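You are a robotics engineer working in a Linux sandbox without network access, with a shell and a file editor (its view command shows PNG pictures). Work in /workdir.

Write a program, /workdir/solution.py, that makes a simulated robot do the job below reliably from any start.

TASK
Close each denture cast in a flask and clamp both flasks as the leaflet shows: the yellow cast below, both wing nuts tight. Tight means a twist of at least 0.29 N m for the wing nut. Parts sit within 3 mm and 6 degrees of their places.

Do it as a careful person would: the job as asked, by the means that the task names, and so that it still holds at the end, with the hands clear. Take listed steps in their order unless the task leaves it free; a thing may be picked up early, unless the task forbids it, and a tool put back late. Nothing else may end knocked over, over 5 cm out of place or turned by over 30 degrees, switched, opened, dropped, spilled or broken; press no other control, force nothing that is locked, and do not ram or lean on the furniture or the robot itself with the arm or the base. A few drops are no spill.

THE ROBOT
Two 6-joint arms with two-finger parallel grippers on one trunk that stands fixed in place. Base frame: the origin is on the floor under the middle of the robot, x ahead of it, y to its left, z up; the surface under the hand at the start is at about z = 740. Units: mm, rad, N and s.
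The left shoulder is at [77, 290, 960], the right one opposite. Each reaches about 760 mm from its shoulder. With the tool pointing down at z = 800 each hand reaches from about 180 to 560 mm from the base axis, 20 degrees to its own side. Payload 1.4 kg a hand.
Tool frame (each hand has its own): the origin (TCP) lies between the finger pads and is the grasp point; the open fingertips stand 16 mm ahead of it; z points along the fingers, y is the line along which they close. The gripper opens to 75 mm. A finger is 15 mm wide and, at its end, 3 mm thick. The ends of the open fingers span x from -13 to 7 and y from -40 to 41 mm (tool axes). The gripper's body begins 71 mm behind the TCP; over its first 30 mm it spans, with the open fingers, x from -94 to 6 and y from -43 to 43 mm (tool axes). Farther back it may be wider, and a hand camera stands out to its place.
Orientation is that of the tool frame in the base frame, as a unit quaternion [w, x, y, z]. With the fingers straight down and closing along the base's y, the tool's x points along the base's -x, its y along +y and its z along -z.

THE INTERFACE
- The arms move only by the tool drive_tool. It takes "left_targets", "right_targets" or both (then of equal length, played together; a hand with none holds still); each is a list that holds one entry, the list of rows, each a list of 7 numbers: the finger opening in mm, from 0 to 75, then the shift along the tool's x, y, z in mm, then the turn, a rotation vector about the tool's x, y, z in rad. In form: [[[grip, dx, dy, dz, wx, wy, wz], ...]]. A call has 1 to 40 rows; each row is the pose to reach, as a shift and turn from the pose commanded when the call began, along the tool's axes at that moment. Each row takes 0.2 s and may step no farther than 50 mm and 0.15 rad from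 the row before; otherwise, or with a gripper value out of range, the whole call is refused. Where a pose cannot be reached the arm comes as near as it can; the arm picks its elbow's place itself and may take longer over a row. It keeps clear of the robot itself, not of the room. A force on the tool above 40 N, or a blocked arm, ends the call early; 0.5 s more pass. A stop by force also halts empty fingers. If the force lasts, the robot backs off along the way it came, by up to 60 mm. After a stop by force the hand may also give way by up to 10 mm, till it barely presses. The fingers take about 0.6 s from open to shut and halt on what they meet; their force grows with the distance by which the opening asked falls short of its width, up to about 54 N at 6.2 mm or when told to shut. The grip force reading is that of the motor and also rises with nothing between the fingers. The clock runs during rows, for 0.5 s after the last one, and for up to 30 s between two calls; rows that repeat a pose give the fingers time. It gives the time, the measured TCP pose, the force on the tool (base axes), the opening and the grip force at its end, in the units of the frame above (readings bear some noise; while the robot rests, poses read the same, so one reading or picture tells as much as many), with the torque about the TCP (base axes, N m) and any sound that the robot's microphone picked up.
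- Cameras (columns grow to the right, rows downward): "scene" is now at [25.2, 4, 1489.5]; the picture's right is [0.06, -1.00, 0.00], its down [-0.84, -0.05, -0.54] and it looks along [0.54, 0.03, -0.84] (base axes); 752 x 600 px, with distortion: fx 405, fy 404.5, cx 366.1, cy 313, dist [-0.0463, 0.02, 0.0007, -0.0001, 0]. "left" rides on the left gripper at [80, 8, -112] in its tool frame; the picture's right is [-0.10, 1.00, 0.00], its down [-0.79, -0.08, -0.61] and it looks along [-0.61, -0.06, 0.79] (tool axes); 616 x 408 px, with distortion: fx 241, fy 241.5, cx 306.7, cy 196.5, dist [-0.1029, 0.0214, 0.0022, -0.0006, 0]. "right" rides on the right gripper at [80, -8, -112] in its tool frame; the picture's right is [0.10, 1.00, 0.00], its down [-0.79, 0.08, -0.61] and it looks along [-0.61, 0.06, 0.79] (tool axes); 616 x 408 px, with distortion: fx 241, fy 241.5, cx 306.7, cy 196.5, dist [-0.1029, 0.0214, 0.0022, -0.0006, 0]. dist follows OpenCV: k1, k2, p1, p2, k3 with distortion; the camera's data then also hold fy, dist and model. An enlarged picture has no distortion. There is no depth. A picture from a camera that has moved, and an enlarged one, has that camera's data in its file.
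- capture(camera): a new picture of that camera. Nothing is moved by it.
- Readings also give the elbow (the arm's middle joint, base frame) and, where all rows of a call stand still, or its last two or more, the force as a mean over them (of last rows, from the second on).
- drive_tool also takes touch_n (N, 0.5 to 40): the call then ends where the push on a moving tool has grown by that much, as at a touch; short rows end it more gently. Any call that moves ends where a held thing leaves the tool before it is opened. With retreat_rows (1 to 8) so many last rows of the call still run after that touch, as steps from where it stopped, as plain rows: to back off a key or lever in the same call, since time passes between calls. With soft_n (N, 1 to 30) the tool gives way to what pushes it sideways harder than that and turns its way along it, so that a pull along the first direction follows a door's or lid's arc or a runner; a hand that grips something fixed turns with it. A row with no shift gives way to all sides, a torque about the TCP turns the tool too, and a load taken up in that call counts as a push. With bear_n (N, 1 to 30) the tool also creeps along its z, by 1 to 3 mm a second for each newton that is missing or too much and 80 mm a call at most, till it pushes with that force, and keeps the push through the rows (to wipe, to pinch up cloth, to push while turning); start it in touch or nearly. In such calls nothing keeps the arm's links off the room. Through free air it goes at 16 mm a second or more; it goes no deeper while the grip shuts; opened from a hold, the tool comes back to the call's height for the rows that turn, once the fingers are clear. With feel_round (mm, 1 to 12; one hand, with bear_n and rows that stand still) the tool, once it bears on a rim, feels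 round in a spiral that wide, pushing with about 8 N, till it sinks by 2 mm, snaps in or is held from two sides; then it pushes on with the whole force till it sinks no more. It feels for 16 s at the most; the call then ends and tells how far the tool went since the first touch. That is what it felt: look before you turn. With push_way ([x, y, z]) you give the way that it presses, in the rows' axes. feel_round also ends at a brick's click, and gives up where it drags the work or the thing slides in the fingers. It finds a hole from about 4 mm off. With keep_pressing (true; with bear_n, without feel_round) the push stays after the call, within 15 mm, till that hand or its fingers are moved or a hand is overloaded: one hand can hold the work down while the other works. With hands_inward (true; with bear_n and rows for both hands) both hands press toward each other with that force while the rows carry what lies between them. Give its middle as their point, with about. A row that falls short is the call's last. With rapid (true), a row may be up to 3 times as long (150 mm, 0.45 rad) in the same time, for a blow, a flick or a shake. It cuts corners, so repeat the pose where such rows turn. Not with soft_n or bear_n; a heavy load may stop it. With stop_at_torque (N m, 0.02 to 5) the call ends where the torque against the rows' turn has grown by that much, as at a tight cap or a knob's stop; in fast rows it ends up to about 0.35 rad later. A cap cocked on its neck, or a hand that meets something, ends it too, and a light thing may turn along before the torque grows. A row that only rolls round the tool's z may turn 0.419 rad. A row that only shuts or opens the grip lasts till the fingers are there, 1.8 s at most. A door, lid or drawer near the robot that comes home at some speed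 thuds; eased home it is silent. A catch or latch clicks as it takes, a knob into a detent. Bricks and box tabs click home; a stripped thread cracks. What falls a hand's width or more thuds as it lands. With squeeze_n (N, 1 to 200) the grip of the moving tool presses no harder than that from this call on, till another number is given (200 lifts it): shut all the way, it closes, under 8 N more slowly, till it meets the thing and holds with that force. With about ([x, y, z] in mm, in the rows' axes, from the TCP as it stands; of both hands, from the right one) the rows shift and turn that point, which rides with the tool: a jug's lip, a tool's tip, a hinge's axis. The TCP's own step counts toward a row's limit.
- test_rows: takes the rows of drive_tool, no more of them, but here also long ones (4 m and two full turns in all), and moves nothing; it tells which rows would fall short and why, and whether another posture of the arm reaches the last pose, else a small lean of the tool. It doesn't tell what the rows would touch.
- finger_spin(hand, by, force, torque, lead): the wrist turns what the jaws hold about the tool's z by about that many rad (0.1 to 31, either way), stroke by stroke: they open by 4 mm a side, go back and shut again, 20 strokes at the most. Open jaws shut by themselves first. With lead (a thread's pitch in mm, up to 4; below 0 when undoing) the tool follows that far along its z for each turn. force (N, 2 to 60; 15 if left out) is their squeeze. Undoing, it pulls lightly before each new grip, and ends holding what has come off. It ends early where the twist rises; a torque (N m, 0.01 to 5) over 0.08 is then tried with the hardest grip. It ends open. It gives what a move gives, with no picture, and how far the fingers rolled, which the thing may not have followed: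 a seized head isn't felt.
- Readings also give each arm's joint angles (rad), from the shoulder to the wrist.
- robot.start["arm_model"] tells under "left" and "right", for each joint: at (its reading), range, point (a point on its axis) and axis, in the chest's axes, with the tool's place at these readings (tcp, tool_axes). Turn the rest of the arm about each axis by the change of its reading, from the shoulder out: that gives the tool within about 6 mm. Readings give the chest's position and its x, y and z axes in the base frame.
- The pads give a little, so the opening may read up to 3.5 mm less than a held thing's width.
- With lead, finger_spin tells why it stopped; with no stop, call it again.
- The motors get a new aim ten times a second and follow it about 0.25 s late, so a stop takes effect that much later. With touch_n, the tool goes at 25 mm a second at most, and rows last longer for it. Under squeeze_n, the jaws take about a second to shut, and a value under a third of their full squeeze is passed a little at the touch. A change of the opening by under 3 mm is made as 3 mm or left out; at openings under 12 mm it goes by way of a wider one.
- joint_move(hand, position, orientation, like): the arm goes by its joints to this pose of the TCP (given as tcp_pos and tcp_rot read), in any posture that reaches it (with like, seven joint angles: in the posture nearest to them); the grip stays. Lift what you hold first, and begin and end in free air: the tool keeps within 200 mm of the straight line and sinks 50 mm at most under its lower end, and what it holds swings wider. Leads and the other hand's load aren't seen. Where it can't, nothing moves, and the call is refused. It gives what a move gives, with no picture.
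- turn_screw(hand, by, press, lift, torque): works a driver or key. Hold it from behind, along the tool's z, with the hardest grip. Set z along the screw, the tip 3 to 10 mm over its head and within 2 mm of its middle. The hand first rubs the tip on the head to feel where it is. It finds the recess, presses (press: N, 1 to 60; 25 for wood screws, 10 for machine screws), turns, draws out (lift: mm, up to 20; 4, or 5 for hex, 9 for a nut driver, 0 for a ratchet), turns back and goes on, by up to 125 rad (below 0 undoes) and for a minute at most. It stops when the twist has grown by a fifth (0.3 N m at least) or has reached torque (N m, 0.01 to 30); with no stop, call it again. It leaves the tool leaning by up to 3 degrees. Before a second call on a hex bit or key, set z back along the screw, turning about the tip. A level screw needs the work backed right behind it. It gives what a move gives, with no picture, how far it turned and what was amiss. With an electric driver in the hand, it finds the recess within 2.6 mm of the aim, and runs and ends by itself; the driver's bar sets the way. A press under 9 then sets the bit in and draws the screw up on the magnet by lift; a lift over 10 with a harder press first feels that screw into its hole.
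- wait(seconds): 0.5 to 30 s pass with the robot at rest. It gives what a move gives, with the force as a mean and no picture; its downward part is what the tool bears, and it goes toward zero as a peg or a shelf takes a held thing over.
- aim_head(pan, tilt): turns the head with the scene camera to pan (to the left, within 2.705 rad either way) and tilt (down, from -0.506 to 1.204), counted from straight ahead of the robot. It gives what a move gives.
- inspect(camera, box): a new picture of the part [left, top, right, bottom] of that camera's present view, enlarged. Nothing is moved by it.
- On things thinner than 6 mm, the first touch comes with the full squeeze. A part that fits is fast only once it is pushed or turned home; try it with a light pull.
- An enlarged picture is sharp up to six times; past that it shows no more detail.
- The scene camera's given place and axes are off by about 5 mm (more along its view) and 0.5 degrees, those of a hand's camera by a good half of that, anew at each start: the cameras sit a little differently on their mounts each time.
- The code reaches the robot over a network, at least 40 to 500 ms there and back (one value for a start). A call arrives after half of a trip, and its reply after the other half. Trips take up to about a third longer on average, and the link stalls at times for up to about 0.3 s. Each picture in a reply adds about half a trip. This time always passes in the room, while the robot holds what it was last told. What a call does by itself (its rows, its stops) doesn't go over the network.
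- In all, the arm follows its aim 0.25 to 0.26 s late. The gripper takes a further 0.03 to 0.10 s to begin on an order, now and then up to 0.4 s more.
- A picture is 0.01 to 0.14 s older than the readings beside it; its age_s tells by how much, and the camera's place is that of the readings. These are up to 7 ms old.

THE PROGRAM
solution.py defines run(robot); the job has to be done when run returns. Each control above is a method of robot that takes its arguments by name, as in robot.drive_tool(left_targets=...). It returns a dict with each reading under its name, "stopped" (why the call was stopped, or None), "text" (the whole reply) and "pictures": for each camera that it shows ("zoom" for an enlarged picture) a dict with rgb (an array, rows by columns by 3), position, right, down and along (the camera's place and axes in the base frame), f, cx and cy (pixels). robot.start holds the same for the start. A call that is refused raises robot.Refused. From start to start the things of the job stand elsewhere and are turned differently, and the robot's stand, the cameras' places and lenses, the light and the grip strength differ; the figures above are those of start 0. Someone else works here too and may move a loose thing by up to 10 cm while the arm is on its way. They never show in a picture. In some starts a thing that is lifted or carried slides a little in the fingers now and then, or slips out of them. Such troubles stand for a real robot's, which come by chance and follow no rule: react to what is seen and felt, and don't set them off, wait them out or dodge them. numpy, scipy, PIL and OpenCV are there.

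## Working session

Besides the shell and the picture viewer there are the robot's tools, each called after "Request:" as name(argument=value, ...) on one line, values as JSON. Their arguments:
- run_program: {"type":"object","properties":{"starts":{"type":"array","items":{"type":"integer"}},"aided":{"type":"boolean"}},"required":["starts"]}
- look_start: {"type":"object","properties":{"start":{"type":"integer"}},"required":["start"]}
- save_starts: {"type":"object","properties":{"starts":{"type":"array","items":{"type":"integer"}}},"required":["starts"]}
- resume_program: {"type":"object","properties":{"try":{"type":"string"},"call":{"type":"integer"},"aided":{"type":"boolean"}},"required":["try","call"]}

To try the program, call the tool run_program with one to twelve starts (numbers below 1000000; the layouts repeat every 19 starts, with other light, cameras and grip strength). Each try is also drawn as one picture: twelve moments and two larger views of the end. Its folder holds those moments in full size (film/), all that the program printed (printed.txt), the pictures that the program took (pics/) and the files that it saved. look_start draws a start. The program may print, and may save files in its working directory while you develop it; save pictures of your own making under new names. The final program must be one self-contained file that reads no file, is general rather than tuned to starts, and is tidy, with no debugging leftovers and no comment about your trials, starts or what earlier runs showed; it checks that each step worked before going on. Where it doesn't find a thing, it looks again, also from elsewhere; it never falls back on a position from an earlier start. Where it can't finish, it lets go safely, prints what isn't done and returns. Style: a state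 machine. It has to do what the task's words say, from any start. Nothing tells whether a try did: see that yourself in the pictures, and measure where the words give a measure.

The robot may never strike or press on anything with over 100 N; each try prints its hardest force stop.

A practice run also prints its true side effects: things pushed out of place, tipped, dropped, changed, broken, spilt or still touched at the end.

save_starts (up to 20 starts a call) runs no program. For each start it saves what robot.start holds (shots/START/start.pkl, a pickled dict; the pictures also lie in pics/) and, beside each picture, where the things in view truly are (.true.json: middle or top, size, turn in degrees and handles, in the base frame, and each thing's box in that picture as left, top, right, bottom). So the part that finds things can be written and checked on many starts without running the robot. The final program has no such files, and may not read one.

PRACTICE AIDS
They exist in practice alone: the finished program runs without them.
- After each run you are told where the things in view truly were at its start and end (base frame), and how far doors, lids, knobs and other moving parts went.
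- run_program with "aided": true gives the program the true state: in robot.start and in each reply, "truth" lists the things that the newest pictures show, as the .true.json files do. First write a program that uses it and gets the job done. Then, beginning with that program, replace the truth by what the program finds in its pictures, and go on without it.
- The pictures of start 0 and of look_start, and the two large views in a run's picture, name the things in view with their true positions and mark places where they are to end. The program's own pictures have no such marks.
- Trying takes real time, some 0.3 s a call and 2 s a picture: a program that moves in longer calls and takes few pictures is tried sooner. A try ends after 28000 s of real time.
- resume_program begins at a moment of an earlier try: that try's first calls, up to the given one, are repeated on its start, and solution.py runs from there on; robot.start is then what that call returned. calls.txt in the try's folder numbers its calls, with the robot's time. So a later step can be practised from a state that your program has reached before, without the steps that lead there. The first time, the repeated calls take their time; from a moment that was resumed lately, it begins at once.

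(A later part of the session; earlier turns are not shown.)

```bash
sed -n 420,1000p /workdir/solution.py
```

```text
    def rays(self, pixels):
        xy = (np.asarray(pixels, float) - self.centre) / self.f
        return np.concatenate([xy, np.ones(xy.shape[:-1] + (1,))], -1)

    def on_level(self, pixels, z):
        rays = self.rays(pixels) @ self.T[:3, :3].T
        return self.T[:3, 3] + rays * ((z - self.T[2, 3]) / np.minimum(rays[..., 2:], -1e-3))

    def sample(self, pixels):
        grid = pixels.astype(np.float32)
        return cv2.remap(self.rgb, grid[..., 0], grid[..., 1], cv2.INTER_LINEAR, borderMode=cv2.BORDER_REPLICATE)

    def shows(self, pixels, border=4):
        return ((pixels > border) & (pixels < self.size - border - 1)).all(-1)


def shaded(body):
    upward = body.shape.normals @ body.T[2, :3]
    light = np.where(upward > 0, 0.55 + 0.45 * upward, 0.55 + 0.2 * upward)[:, None]
    colours = body.shape.colours
    peak = colours.max(1, keepdims=True)
    return peak * light * (colours / peak) ** (1.2 - 0.2 * light)


def trace(view, bodies, pixels):
    """Depth and colour of the nearest face at each pixel; the bench where there is none."""
    rays = view.rays(pixels).astype(np.float32)
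    nearness, colour = np.zeros(len(rays)), np.tile(np.array(BENCH, float) * 0.9, (len(rays), 1))
    to_camera = inv(view.T)
    for body in bodies:
        T = to_camera @ body.T
        middle = apply(T, body.shape.middle)
        near = np.flatnonzero(norm(np.cross(unit(rays), middle), axis=1) < body.shape.radius)
        if not len(near):
            continue
        faces, normals = apply(T, body.shape.faces), body.shape.normals @ T[:3, :3].T
        offset = (faces[:, 0] * normals).sum(1)
        front = np.flatnonzero(offset < -1e-6)
        if not len(front):
            continue
        faces = faces[front]
        walls = np.cross(faces, np.roll(faces, -1, 1) - faces).astype(np.float32)
        some = rays[near]
        inside = some @ walls[:, 0].T <= 1e-3
        for k in range(1, 4):
            inside &= some @ walls[:, k].T <= 1e-3
        inverse = (some @ (normals[front] / offset[front, None]).astype(np.float32).T) * inside
        face = inverse.argmax(1)
        best = inverse[np.arange(len(near)), face]
        nearer = best > nearness[near]
        nearness[near[nearer]] = best[nearer]
        colour[near[nearer]] = shaded(body)[front[face[nearer]]]
    return 1 / np.maximum(nearness, 1e-9), colour


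def contrast(a, b):
    return (2 * (a - b) / (a + b + 30)) @ CONTRAST


class Edges:
    """The points of a body's edges that a view should show, and the contrast across each."""

    def __init__(self, view, body, others=(), most=600):
        shape, T = body.shape, inv(view.T) @ body.T
        facing = ((inv(T)[:3, 3] - shape.faces[:, 0]) * shape.normals).sum(1) > 0
        a, b = facing[shape.between].T
        local = apply(T, shape.points)
        pixels = view.pixels(local)
        index = np.flatnonzero(np.where(shape.crease, a | b, a != b) & (local[:, 2] > 25) & view.shows(pixels))
        if len(index) > most:
            index = index[np.linspace(0, len(index) - 1, most).astype(int)]
        local, pixels = local[index], pixels[index]
        along = view.pixels(local + shape.ways[index] @ T[:3, :3].T) - pixels
        across = unit(along[:, ::-1] * [1, -1])
        depth, colour = trace(view, [body] + [other for other in others if other is not body],
                              np.vstack([pixels + across, pixels - across]))
        n = len(index)
        slack = 1.5 + 5 * local[:, 2] / view.f
        expected = contrast(colour[:n], colour[n:])
        seen = (abs(np.minimum(depth[:n], depth[n:]) - local[:, 2]) < slack) & (norm(expected, axis=1) > 0.12)
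        self.view, self.body = view, body
        self.index, self.across, self.expected = index[seen], across[seen], expected[seen]
        self.points = shape.points[self.index]
        # The plate's top mirrors the room, so it may show lighter or darker than the bench.
        self.either_way = (norm(self.expected, axis=1)[:, None] < 0.25) & (body.kind == 'plate')
        stretch = norm(along, axis=1) * local[:, 2] / view.f
        boldness = np.clip(norm(expected, axis=1) / 0.4, 0.3, 1)
        self.weights = (shape.weights[index] * np.minimum(stretch, 1) * boldness)[seen]

    def __len__(self):
        return len(self.index)

    def pixels(self):
        return self.view.project(apply(self.body.T, self.points))

    def profile(self, reach, stride=1.0):
        """How well, and how steeply, the picture shows each edge at offsets across it."""
        offsets = np.arange(-reach - 1, reach + 2) * stride
        line = self.pixels()[:, None] + offsets[None, :, None] * self.across[:, None]
        along = self.across[:, None, ::-1] * [1.5, -1.5]
        rgb = (self.view.sample(line - along) + self.view.sample(line) + self.view.sample(line + along)) / 3
        seen = contrast(rgb[:, 2:], rgb[:, :-2])
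        quality, match = self.agreement(seen)
        return quality, match * (rgb[:, 2:] + rgb[:, :-2]).sum(2)

    def agreement(self, seen):
        size = norm(self.expected, axis=1)[:, None].astype(np.float32)
        match = np.einsum('nkc,nc->nk', seen, self.expected.astype(np.float32)) / size
        match = np.where(self.either_way, abs(match), match)
        miss = np.sqrt(np.maximum(np.einsum('nkc,nkc->nk', seen, seen) - match ** 2, 0))
        good = np.maximum(match - 0.5 * miss, 0)
        return good / (good + 0.04 + 0.1 * size), match

    def motion(self, owner):
        """How each pixel moves with a step of the body or of the camera."""
        world, pixels = apply(self.body.T, self.points), self.pixels()
        steps = np.eye(6) * np.array([1, 1, 1, 0.01, 0.01, 0.01]) * (-1 if owner is self.view.camera else 1)
        moved = [world + step[:3] + np.cross(step[3:], world - owner.T[:3, 3]) for step in steps]
        return np.stack([(self.view.project(points) - pixels) / abs(step.sum())
                         for points, step in zip(moved, steps)], 2)

    def score(self, pixels, scale):
        """The summed match of the edges for each of many placings (points x placings x 2)."""
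        field = self.view.gradients(scale)
        cells = np.clip((pixels + 0.5) / scale, 0, np.array(field.shape[1::-1]) - 1).astype(int)
        both = field[cells[..., 1], cells[..., 0]]
        seen = np.einsum('nkac,na->nkc', both, self.across.astype(np.float32))
        return self.weights @ self.agreement(seen)[0]

    def find(self, reach):
        """Looks for each edge within reach pixels; sets found (pixels), offset and quality."""
        quality, slope = self.profile(reach + 1)
        peak = (slope[:, 1:-1] >= slope[:, :-2]) & (slope[:, 1:-1] > slope[:, 2:])
        offsets = np.arange(-reach, reach + 1)
        best = (quality[:, 1:-1] * peak * np.exp(-0.5 * (offsets / reach) ** 2)).argmax(1)
        rows = np.arange(len(best))
        a, b, c = slope[rows, best], slope[rows, best + 1], slope[rows, best + 2]
        self.offset = offsets[best] + np.clip(0.5 * (a - c) / np.minimum(a - 2 * b + c, -1e-6), -0.5, 0.5)
        self.quality = np.clip(2.5 * quality[rows, best + 1] - 0.3, 0, 1) * peak[rows, best]
        self.found = self.pixels() + self.offset[:, None] * self.across

    def slopes(self, owners):
        """The edges' misses in pixels, and their change with a step of each owner that moves them."""
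        view, world = self.view, apply(self.body.T, self.points)
        local = apply(inv(view.T), world)
        miss = ((view.pixels(local) - self.found) * self.across).sum(1)
        sideways = view.f * self.across / local[:, 2:]
        pull = np.column_stack([sideways, -(sideways * local[:, :2]).sum(1) / local[:, 2]]) @ view.T[:3, :3].T
        pulls = {owner: -pull if owner is view.camera else pull
                 for owner in owners if owner in (self.body, view.camera) or self.body in owner.riders}
        return miss, {owner: np.hstack([pull, np.cross(world - owner.T[:3, 3], pull)]) for owner, pull in pulls.items()}

    def support(self, within=1.5):
        """The share of the edges that the picture shows where they should be."""
        if len(self) < 3:
            return 0.0
        self.find(3)
        hit = self.quality * np.exp(-0.5 * (self.offset / within) ** 2)
        return float(hit @ self.weights / self.weights.sum())


def information(spread):
    """From the spreads of x, y, z (mm) and of the turns about them (degrees)."""
    return np.diag(1 / (np.array(spread, float) * [1, 1, 1, rad(1), rad(1), rad(1)]) ** 2)


def refine(pairs, priors, scene, reaches=(6, 3, 3), most=400):
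    """Fits the poses of the bodies and cameras in priors {owner: (pose, information)} to the pictures.

    Returns the information of the fit, in the order of priors.
    """
    slot = {owner: slice(6 * k, 6 * k + 6) for k, owner in enumerate(priors)}
    for reach in reaches:
        groups = [edges for edges in (Edges(view, body, scene, most) for view, body in pairs) if len(edges) > 2]
        for edges in groups:
            edges.find(reach)
        for tolerance in (reach / 2, reach / 3, reach / 4):
            H, g = np.zeros((6 * len(slot),) * 2), np.zeros(6 * len(slot))
            for owner, (T, info) in priors.items():
                H[slot[owner], slot[owner]] += info
                g[slot[owner]] += info @ gap(owner.T, T)
            for edges in groups:
                miss, slopes = edges.slopes(priors)
                weight = 0.3 * edges.quality * edges.weights / (1 + (miss / tolerance) ** 2)
                for owner, J in slopes.items():
                    g[slot[owner]] += J.T @ (weight * miss)
                    for other, K in slopes.items():
                        H[slot[owner], slot[other]] += J.T @ (weight[:, None] * K)
            step = -np.linalg.solve(H, g)
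            for owner in priors:
                owner.move(nudged(owner.T, step[slot[owner]]))
    return H


def sweep(pairs, owner, info, scene, tries=1200, most=160):
    """Moves a body or camera to the best match of edges within its spread, coarse to fine."""
    share = max(30, most // len(pairs))
    groups = [edges for edges in (Edges(view, body, scene, 2 * share) for view, body in pairs) if len(edges) > 2]
    if not groups:
        return 0.0
    motions = [edges.motion(owner) for edges in groups]
    starts = [edges.pixels() for edges in groups]
    J = np.concatenate(motions).reshape(-1, 6)
    effect = J.T @ J / len(J)
    blur = math.sqrt(np.trace(effect @ np.linalg.inv(info)))
    scale = int(2 ** np.clip(round(math.log2(max(blur, 1) / 4)), 0, 3))
    chance = np.random.default_rng(0)
    steps = chance.standard_normal((tries, 6)) @ np.linalg.cholesky(np.linalg.inv(info)).T
    steps[0] = 0
    total = sum(edges.weights.sum() for edges in groups)
    for fineness in [scale] + [scale >> k for k in range(4) if scale >> k] + [0.5]:
        score = sum(edges.score(start[:, None] + (motion @ steps.T).transpose(0, 2, 1), max(fineness, 1))
                    for edges, start, motion in zip(groups, starts, motions)) / total
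        score -= 0.004 * ((steps @ info) * steps).sum(1)
        best = steps[np.argsort(-score)[:12]]
        jitter = np.linalg.cholesky(np.linalg.inv(2 * info + effect / (0.6 * fineness) ** 2)).T
        steps = np.vstack([best, np.repeat(best, 30, 0) + chance.standard_normal((360, 6)) @ jitter])
    owner.move(nudged(owner.T, best[0]))
    return float(score.max())


def best_of(fits, owners, good, enough):
    """Goes through ever wider fits (share, result) till one is good.

    Leaves the owners at the best fit and returns its result; None, with the owners put back, if it isn't enough.
    """
    def restore(poses):
        for owner, T in zip(owners, poses):
            owner.move(T)

    before = [owner.T for owner in owners]
    best = (enough, before, None)
    for rank, (share, result) in enumerate(fits):
        if share - 0.04 * rank > best[0]:
            best = (share - 0.04 * rank, [owner.T for owner in owners], result)
        if share > good:
            break
        restore(before)
    restore(best[1])
    return best[2]


def support(pairs, scene):
    """The share of the visible edges that are where they should be, and how many are visible."""
    groups = [Edges(view, body, scene) for view, body in pairs]
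    total = sum(edges.weights.sum() for edges in groups)
    return sum(edges.support() * edges.weights.sum() for edges in groups) / max(total, 1e-6), total


# ---------------------------------------------------------------- arms

DOWN = np.diag([-1.0, 1.0, -1.0])
WRIST_TO_TCP = np.array([44.0, 0.0, 166.3])
LOWEST = np.array([-2.3, -1.3, 0.45, -1.535, -1.535, -2.058])
HIGHEST = np.array([2.3, 2.05, 3.05, 1.535, 1.535, 2.058])
STIFFNESS = np.array([80.0, 80.0, 80.0, 10.0, 10.0, 10.0])
FRICTION = np.array([7.5, 27.0, 19.0, 19.0, 20.0, 16.0]) / 1000
PRELOAD = np.array([5.0, 0.0, 0.0, 8.0, 8.0, 7.0]) / 1000
SCATTER = np.array([1.8, 3.5, 3.0, 3.0, 2.0, 2.0]) / 1000
WEIGHT = {'bottom': 5.4, 'ring': 2.9, 'lid': 4.0, 'yellow cast': 1.2, 'blue cast': 1.2, 'plate': 5.5, 'yoke': 3.5}
# Spreads of an arm's errors: its joints' zeros, its base, its tool, and what changes with posture.
ARM_ERRORS = np.array([0.022] * 6 + [4.5] * 3 + [0.012] * 3 + [1.0] * 3 + [0.004] * 3 + [1.3, 1.3, 0.8] + [0.003] * 3)


def links(side, q):
    """Where shoulder, elbow, forearm's end and wrist are, and the tool's pose."""
    swing, pitch = rot_z(q[0]), rot_y(q[1] + q[2] + q[3] - math.pi)
    shoulder = np.array([60.0, 300.0 * side, 960.0]) + 20 * swing[:, 0]
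    elbow = shoulder + swing @ rot_y(q[1]) @ (0, 0, 264)
    forearm = elbow + swing @ rot_y(q[1] + q[2] - math.pi / 2) @ (245, 0, 60)
    wrist = forearm - 74 * swing @ pitch[:, 2]
    R = swing @ pitch @ rot_x(q[4]) @ rot_z(q[5]) @ DOWN
    return np.array([shoulder, elbow, forearm, wrist]), pose(R, wrist + R @ WRIST_TO_TCP)


def forward(side, q):
    return links(side, q)[1]


def inverse(side, T):
    """The joint angles for a tool pose, or None if it is too far."""
    x, y, z = T[:3, 3] - T[:3, :3] @ WRIST_TO_TCP - (60, 300 * side, 960)
    swing = math.atan2(y, x)
    M = rot_z(-swing) @ T[:3, :3] @ DOWN
    pitch = math.atan2(M[0, 2], M[2, 2])
    r, z = math.hypot(x, y) - 20 + 74 * math.sin(pitch), z + 74 * math.cos(pitch)
    upper, lower = 264, math.hypot(245, 60)
    cosine = (r * r + z * z - upper ** 2 - lower ** 2) / (2 * upper * lower)
    if abs(cosine) > 1:
        return None
    bend = math.acos(cosine)
    lean = math.atan2(r, z) - math.atan2(lower * math.sin(bend), upper + lower * cosine)
    elbow = bend + math.atan2(60, 245)
    return np.array([swing, lean, elbow, wrap(pitch + math.pi - lean - elbow), math.asin(np.clip(-M[1, 2], -1, 1)),
                     math.atan2(M[1, 0], M[1, 1])])


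def jacobian(side, q):
    T = forward(side, q)
    return np.column_stack([gap(forward(side, q + step), T) for step in 1e-5 * np.eye(6)]) / 1e-5


def leeway(q):
    """How far the joints are from their limits, with room left to overcome friction."""
    return -9.0 if q is None else float((np.minimum(q - LOWEST, HIGHEST - q) - FRICTION).min())


def stretch(q):
    """From 0 for a bent elbow to 1 for one so straight that it can't be steered well."""
    return min(max(1.0 - q[2], 0) / 0.35, 1.0)


class Arm:
    """An arm's readings, what is known of its errors and friction, and what it holds."""

    def __init__(self, name, start):
        self.name, self.side = name, 1 if name == 'left' else -1
        self.errors, self.doubt = np.zeros(len(ARM_ERRORS)), np.diag(ARM_ERRORS ** 2)
        self.q = None
        self.read(start)
        self.aim, self.adrift, self.grip = self.q.copy(), True, 75.0
        self.mount = inv(forward(self.side, self.q)) @ stated_pose(start['pictures'][name])
        self.friction, self.sag, self.load_sag = FRICTION.copy(), np.zeros(6), np.zeros(6)
        self.held, self.hold = None, None

    def read(self, reply):
        angles = reply[self.name + '_joint angles']
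        q = np.array([-self.side * angles[0], angles[1], angles[3], angles[4],
                      self.side * (angles[5] - math.pi / 2), self.side * angles[6]])
        J = jacobian(self.side, q)[:3]
        miss = reply[self.name + '_tcp_pos'] - forward(self.side, q)[:3, 3]
        q += J.T @ np.linalg.solve(J @ J.T + 2e4 * np.eye(3), miss)
        if self.q is not None:
            travel = norm(q - self.q)
            keep = np.ones(len(ARM_ERRORS))
            keep[18:] = math.exp(-travel / 1.5 - 0.05 * min(travel / 0.01, 1))
            self.errors *= keep
            self.doubt = self.doubt * np.outer(keep, keep) + np.diag((1 - keep ** 2) * ARM_ERRORS ** 2)
        self.q, self.opening = q, reply[self.name + '_opening']
        self.force = np.array(reply[self.name + '_ft_force'])
        self.torque = np.array(reply[self.name + '_wrist_torque'])

    def frames(self, errors):
        base = shift(60, 300 * self.side, 960)
        return nudged(base, errors[6:12]) @ inv(base), nudged(np.eye(4), errors[12:18])

    def tool(self, q=None, errors=None):
        """Where the tool truly is at these readings."""
        errors = self.errors if errors is None else errors
        base, tip = self.frames(errors)
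        return nudged(base @ forward(self.side, (self.q if q is None else q) + errors[:6]) @ tip, errors[18:])

    def joints(self, T):
        """The readings at which the tool truly has this pose, or None."""
        base, tip = self.frames(self.errors)
        q = inverse(self.side, inv(base) @ nudged(T, -self.errors[18:]) @ inv(tip))
        return None if q is None else q - self.errors[:6]

    def nearest(self, T):
        """Readings for a pose, with the fingers tipped outward as little as the reach demands; or None."""
        axis = np.cross(self.outward(T[:3, 3]), UP)
        tipped = (self.joints(nudged(T, np.r_[0, 0, 0, rad(pitch) * axis])) for pitch in np.arange(0, 12, 0.5))
        return next((q for q in tipped if q is not None and q[3] < HIGHEST[3] - 0.03 and q[2] > LOWEST[2] + 0.2), None)

    def outward(self, point):
        return unit((point - np.array([60, 300 * self.side, 0])) * (1, 1, 0))

    def camera(self, q=None):
        """The hand camera's pose, its covariance, and how it depends on the arm's errors."""
        T = self.tool(q) @ self.mount
        J = np.column_stack([gap(self.tool(q, self.errors + step) @ self.mount, T) / step.sum()
                             for step in np.diag(0.01 * ARM_ERRORS)])
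        return T, J @ self.doubt @ J.T, J

    def learn(self, T, covariance):
        """Takes in the camera's pose as fitted to a picture, with camera() as the prior."""
        _, before, J = self.camera()
        gain = self.doubt @ J.T @ np.linalg.inv(before)
        for _ in range(2):
            self.errors += gain @ gap(T, self.tool() @ self.mount)
        self.doubt -= gain @ (before - covariance) @ gain.T

    def motion(self, point, q=None):
        """How a point that rides with the tool shifts, and how the tool turns, with each joint."""
        q = self.q if q is None else q
        J = jacobian(self.side, q + self.errors[:6])
        J[:3] += np.cross(J[3:].T, point - self.tool(q)[:3, 3]).T
        return J

    def strain(self, force, point, q=None):
        """How far the commands must lead the joints for the tool to exert a force."""
        return self.motion(point, q)[:3].T @ force / 1000 / STIFFNESS

    def neutral(self, q):
        """The command that holds the arm and its load at these readings."""
        if not self.held:
            return q + self.sag
        middle = apply(self.tool(q) @ self.hold, self.held.shape.middle)
        return q + self.sag + self.load_sag + self.strain(WEIGHT.get(self.held.kind, 0) * UP, middle, q)

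    def aims(self, path):
        """The commands that make the joints follow a path of readings in spite of friction."""
        steps = np.diff(np.vstack([self.q, path]), axis=0)
        return np.array([self.neutral(q) for q in path]) + self.friction * np.sign(steps) * (abs(steps) > 1e-5)

    def adapt(self, start, path):
        """Learns sag and friction from where a free move has ended."""
        before = np.vstack([start, path])[-4:][0]
        way = np.sign(path[-1] - before) * (abs(path[-1] - before) > 0.002)
        miss = np.clip(path[-1] - self.q, -0.015, 0.015)
        sag = self.load_sag if self.held else self.sag
        sag[:] = np.clip(sag + 0.35 * miss * abs(way), -0.06, 0.06)
        self.friction = np.clip(self.friction + 0.2 * miss * way, 0.5 * FRICTION, 1.6 * FRICTION)


class Stopped(Exception):
    """A move ended early."""


class Drive:
    """Sends joint paths to the robot as rows."""

    def __init__(self, robot):
        self.robot = robot
        self.arms = [Arm(name, robot.start) for name in ('left', 'right')]
        for arm in self.arms:
            self.anchor(arm)

    def note(self, reply):
        for arm in self.arms:
            arm.read(reply)
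        return reply

    def anchor(self, arm):
        """Makes the commanded pose known, by commanding the pose that the arm has."""
        arm.aim = np.clip(arm.neutral(arm.q), LOWEST, HIGHEST)
        T = forward(arm.side, arm.aim)
        try:
            self.note(self.robot.joint_move(hand=arm.name, position=T[:3, 3].tolist(),
                                            orientation=np.roll(Rotation.from_matrix(T[:3, :3]).as_quat(), 1).tolist()))
            arm.adrift = False
        except self.robot.Refused:
            arm.adrift = True

    def send(self, aims, **options):
        """Plays the commands {arm: joint angles}, one a row, or more rows where a step is too long.

        Returns whether the robot took them all as they were.
        """
        arms = list(aims)
        count = max(len(aims[arm]) for arm in arms)
        last, steps = np.array([arm.aim for arm in arms]), []
        for k in range(count):
            goal = np.clip([aims[arm][min(k, len(aims[arm]) - 1)] for arm in arms], LOWEST, HIGHEST)
            gaps = np.array([gap(forward(arm.side, a), forward(arm.side, b)) for arm, a, b in zip(arms, goal, last)])
            length = max(norm(gaps[:, :3], axis=1).max() / 44, norm(gaps[:, 3:], axis=1).max() / 0.12)
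            n = 1 + int(length / (3 if options.get('rapid') else 1))
            steps += list(np.linspace(last, goal, n + 1)[1:])
            last = goal
        while steps:
            origins = [inv(forward(arm.side, arm.aim)) for arm in arms]
            rows = []
            while steps and len(rows) < 40 and not (rows and norm(np.array(rows[-1])[:, 4:], axis=1).max() > 1.8):
                last = steps.pop(0)
                rows.append([[float(arm.grip), *gap(origin @ forward(arm.side, q), np.eye(4)).tolist()]
                             for arm, origin, q in zip(arms, origins, last)])
            targets = {arm.name + '_targets': [[row[k] for row in rows]] for k, arm in enumerate(arms)}
            reply = self.note(self.robot.drive_tool(**targets, **options))
            short = 'out of reach' in reply['text']
            for arm, q in zip(arms, last):
                arm.aim = q
                if reply['stopped'] or short or arm.adrift:
                    self.anchor(arm)
            if reply['stopped'] or short and steps:
                raise Stopped(reply['stopped'] or 'the arm fell short')
        return not short

    def follow(self, paths, free=True, **options):
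        """Moves the arms along {arm: readings, one a row} and rests them there."""
        aims, starts = {}, {arm: arm.q for arm in paths}
        for arm, path in paths.items():
            moving = arm.aims(path)
            aims[arm] = np.vstack([moving, moving[-1], arm.neutral(path[-1]) + PRELOAD])
            still = abs(path - arm.q).max(0) < 4e-4
            aims[arm][:, still] = arm.aim[still]
        as_planned = self.send(aims, **options)
        for arm, path in paths.items():
            if free and as_planned:
                arm.adapt(starts[arm], path)

    def grip(self, arms, opening, squeeze=200):
        for arm in arms:
            arm.grip = opening
        self.send({arm: [arm.aim] for arm in arms}, squeeze_n=squeeze)

    def relax(self, arms):
        self.send({arm: [arm.neutral(arm.q)] for arm in arms})


def eased(length, stride):
    """Shares of a way, one a row, that start and end gently."""
    count = int(length / stride + 2 * min(math.sqrt(length / stride), 1.5)) + 1
    speed = np.minimum(np.minimum(np.arange(1, count + 1), np.arange(count, 0, -1)), 3.0)
    return np.cumsum(speed) / speed.sum()


def swing(arm, start, goal):
    """A path that is straight in the joints."""
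    a, b = forward(arm.side, start), forward(arm.side, goal)
    step = gap(b, a)
    length = max(norm(step[:3]) / (28 if arm.held else 40), norm(step[3:]) / 0.11, abs(goal - start).max() / 0.11)
    return start + np.outer(eased(length, 1), goal - start)


def reached(arm, poses, start=None):
    """The path through some tool poses, as far as the arm reaches."""
    path = [arm.q if start is None else start]
    for q in map(arm.nearest, poses):
        path.append(path[-1] if q is None else np.clip(q, LOWEST, HIGHEST))
    return np.array(path[1:])


def straight(arm, T, stride=15.0):
    """A path that is straight for the tool."""
    start = arm.tool()
    step = gap(T, start)
    return reached(arm, [nudged(start, share * step) for share in eased(norm(step[:3]) + 200 * norm(step[3:]), stride)])


def correction(q, J, miss, weights):
    """The step of as few joints as pays that removes a miss; J tells what each joint does to it."""
    scatter = SCATTER + 0.015 * stretch(q) * np.eye(6)[2]
    best, least = np.zeros(6), norm(weights @ miss) ** 2 - 1
    for choice in itertools.product((False, True), repeat=6):
        chosen = np.flatnonzero(choice)
        if len(chosen):
            A = weights @ J[:, chosen]
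            step = np.linalg.solve(A.T @ A + 100 * np.eye(len(chosen)), A.T @ weights @ miss)
            cost = norm(weights @ miss - A @ step) ** 2 + norm(A * scatter[chosen]) ** 2
            if cost < least:
                best, least = np.zeros(6), cost
                best[chosen] = step
    return best


# ---------------------------------------------------------------- room to move


def block(x0, x1, y0, y1, z0, z1):
    return [(x, y, z) for x in (x0, x1) for y in (y0, y1) for z in (z0, z1)]


FINGER_CORNERS = FINGERS[1].faces.reshape(-1, 3)
FINGER_TIP = Hull(FINGER_CORNERS[FINGER_CORNERS[:, 2] > -15])
FINGER_ROOT = Hull(np.vstack([FINGER_CORNERS[FINGER_CORNERS[:, 2] < -14], block(-90, 6, 0, 24, -71, -62)]))
HOUSING = [Hull(block(-94, 6, -43, 43, -101, -64)),
           Hull(np.vstack([circle(32, z, -44, n=8) for z in (-100, -200)] + [block(-95, -73, -25, 25, -115, -100)]))]
CAMERAS = {side: [Hull(apply(pose(rot_y(-0.66), (80, 8 * side, -112)), block(-14, 14, -14, 14, -20, 6))),
                  Hull(block(-20, -10, -6, 6, -132, -118) + block(75, 85, 8 * side - 6, 8 * side + 6, -132, -118))]
           for side in (1, -1)}
LINK_RADIUS = 48.0
PALM = solid(Shape(), [outline(rectangle(52, 48), z) - (44, 0, 0) for z in (-100, -55)], BLACK).finish()
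SHOULDER_PLATE = np.mgrid[110:153:14, -415:416:10, 870:895:12].reshape(3, -1).T.astype(float)


def hand_points(arm, T, opening):
    """Corners of the hand, to stand for it as an obstacle."""
    finger = FINGERS[1].cloud[::3] + (0, opening / 2, 0)
    rest = [hull.corners for hull in HOUSING + CAMERAS[arm.side]]
    middles = [(corners[:, None] + corners).reshape(-1, 3) / 2 for corners in rest]
    return apply(T, np.vstack([finger, finger * (1, -1, 1)] + middles))


def finger_room(T, opening, cloud):
    """The distance from the fingertips to the nearest of the points."""
    local = apply(inv(T), cloud)
    local[:, 1] = abs(local[:, 1]) - opening / 2
    return FINGER_TIP.distance(local)
```

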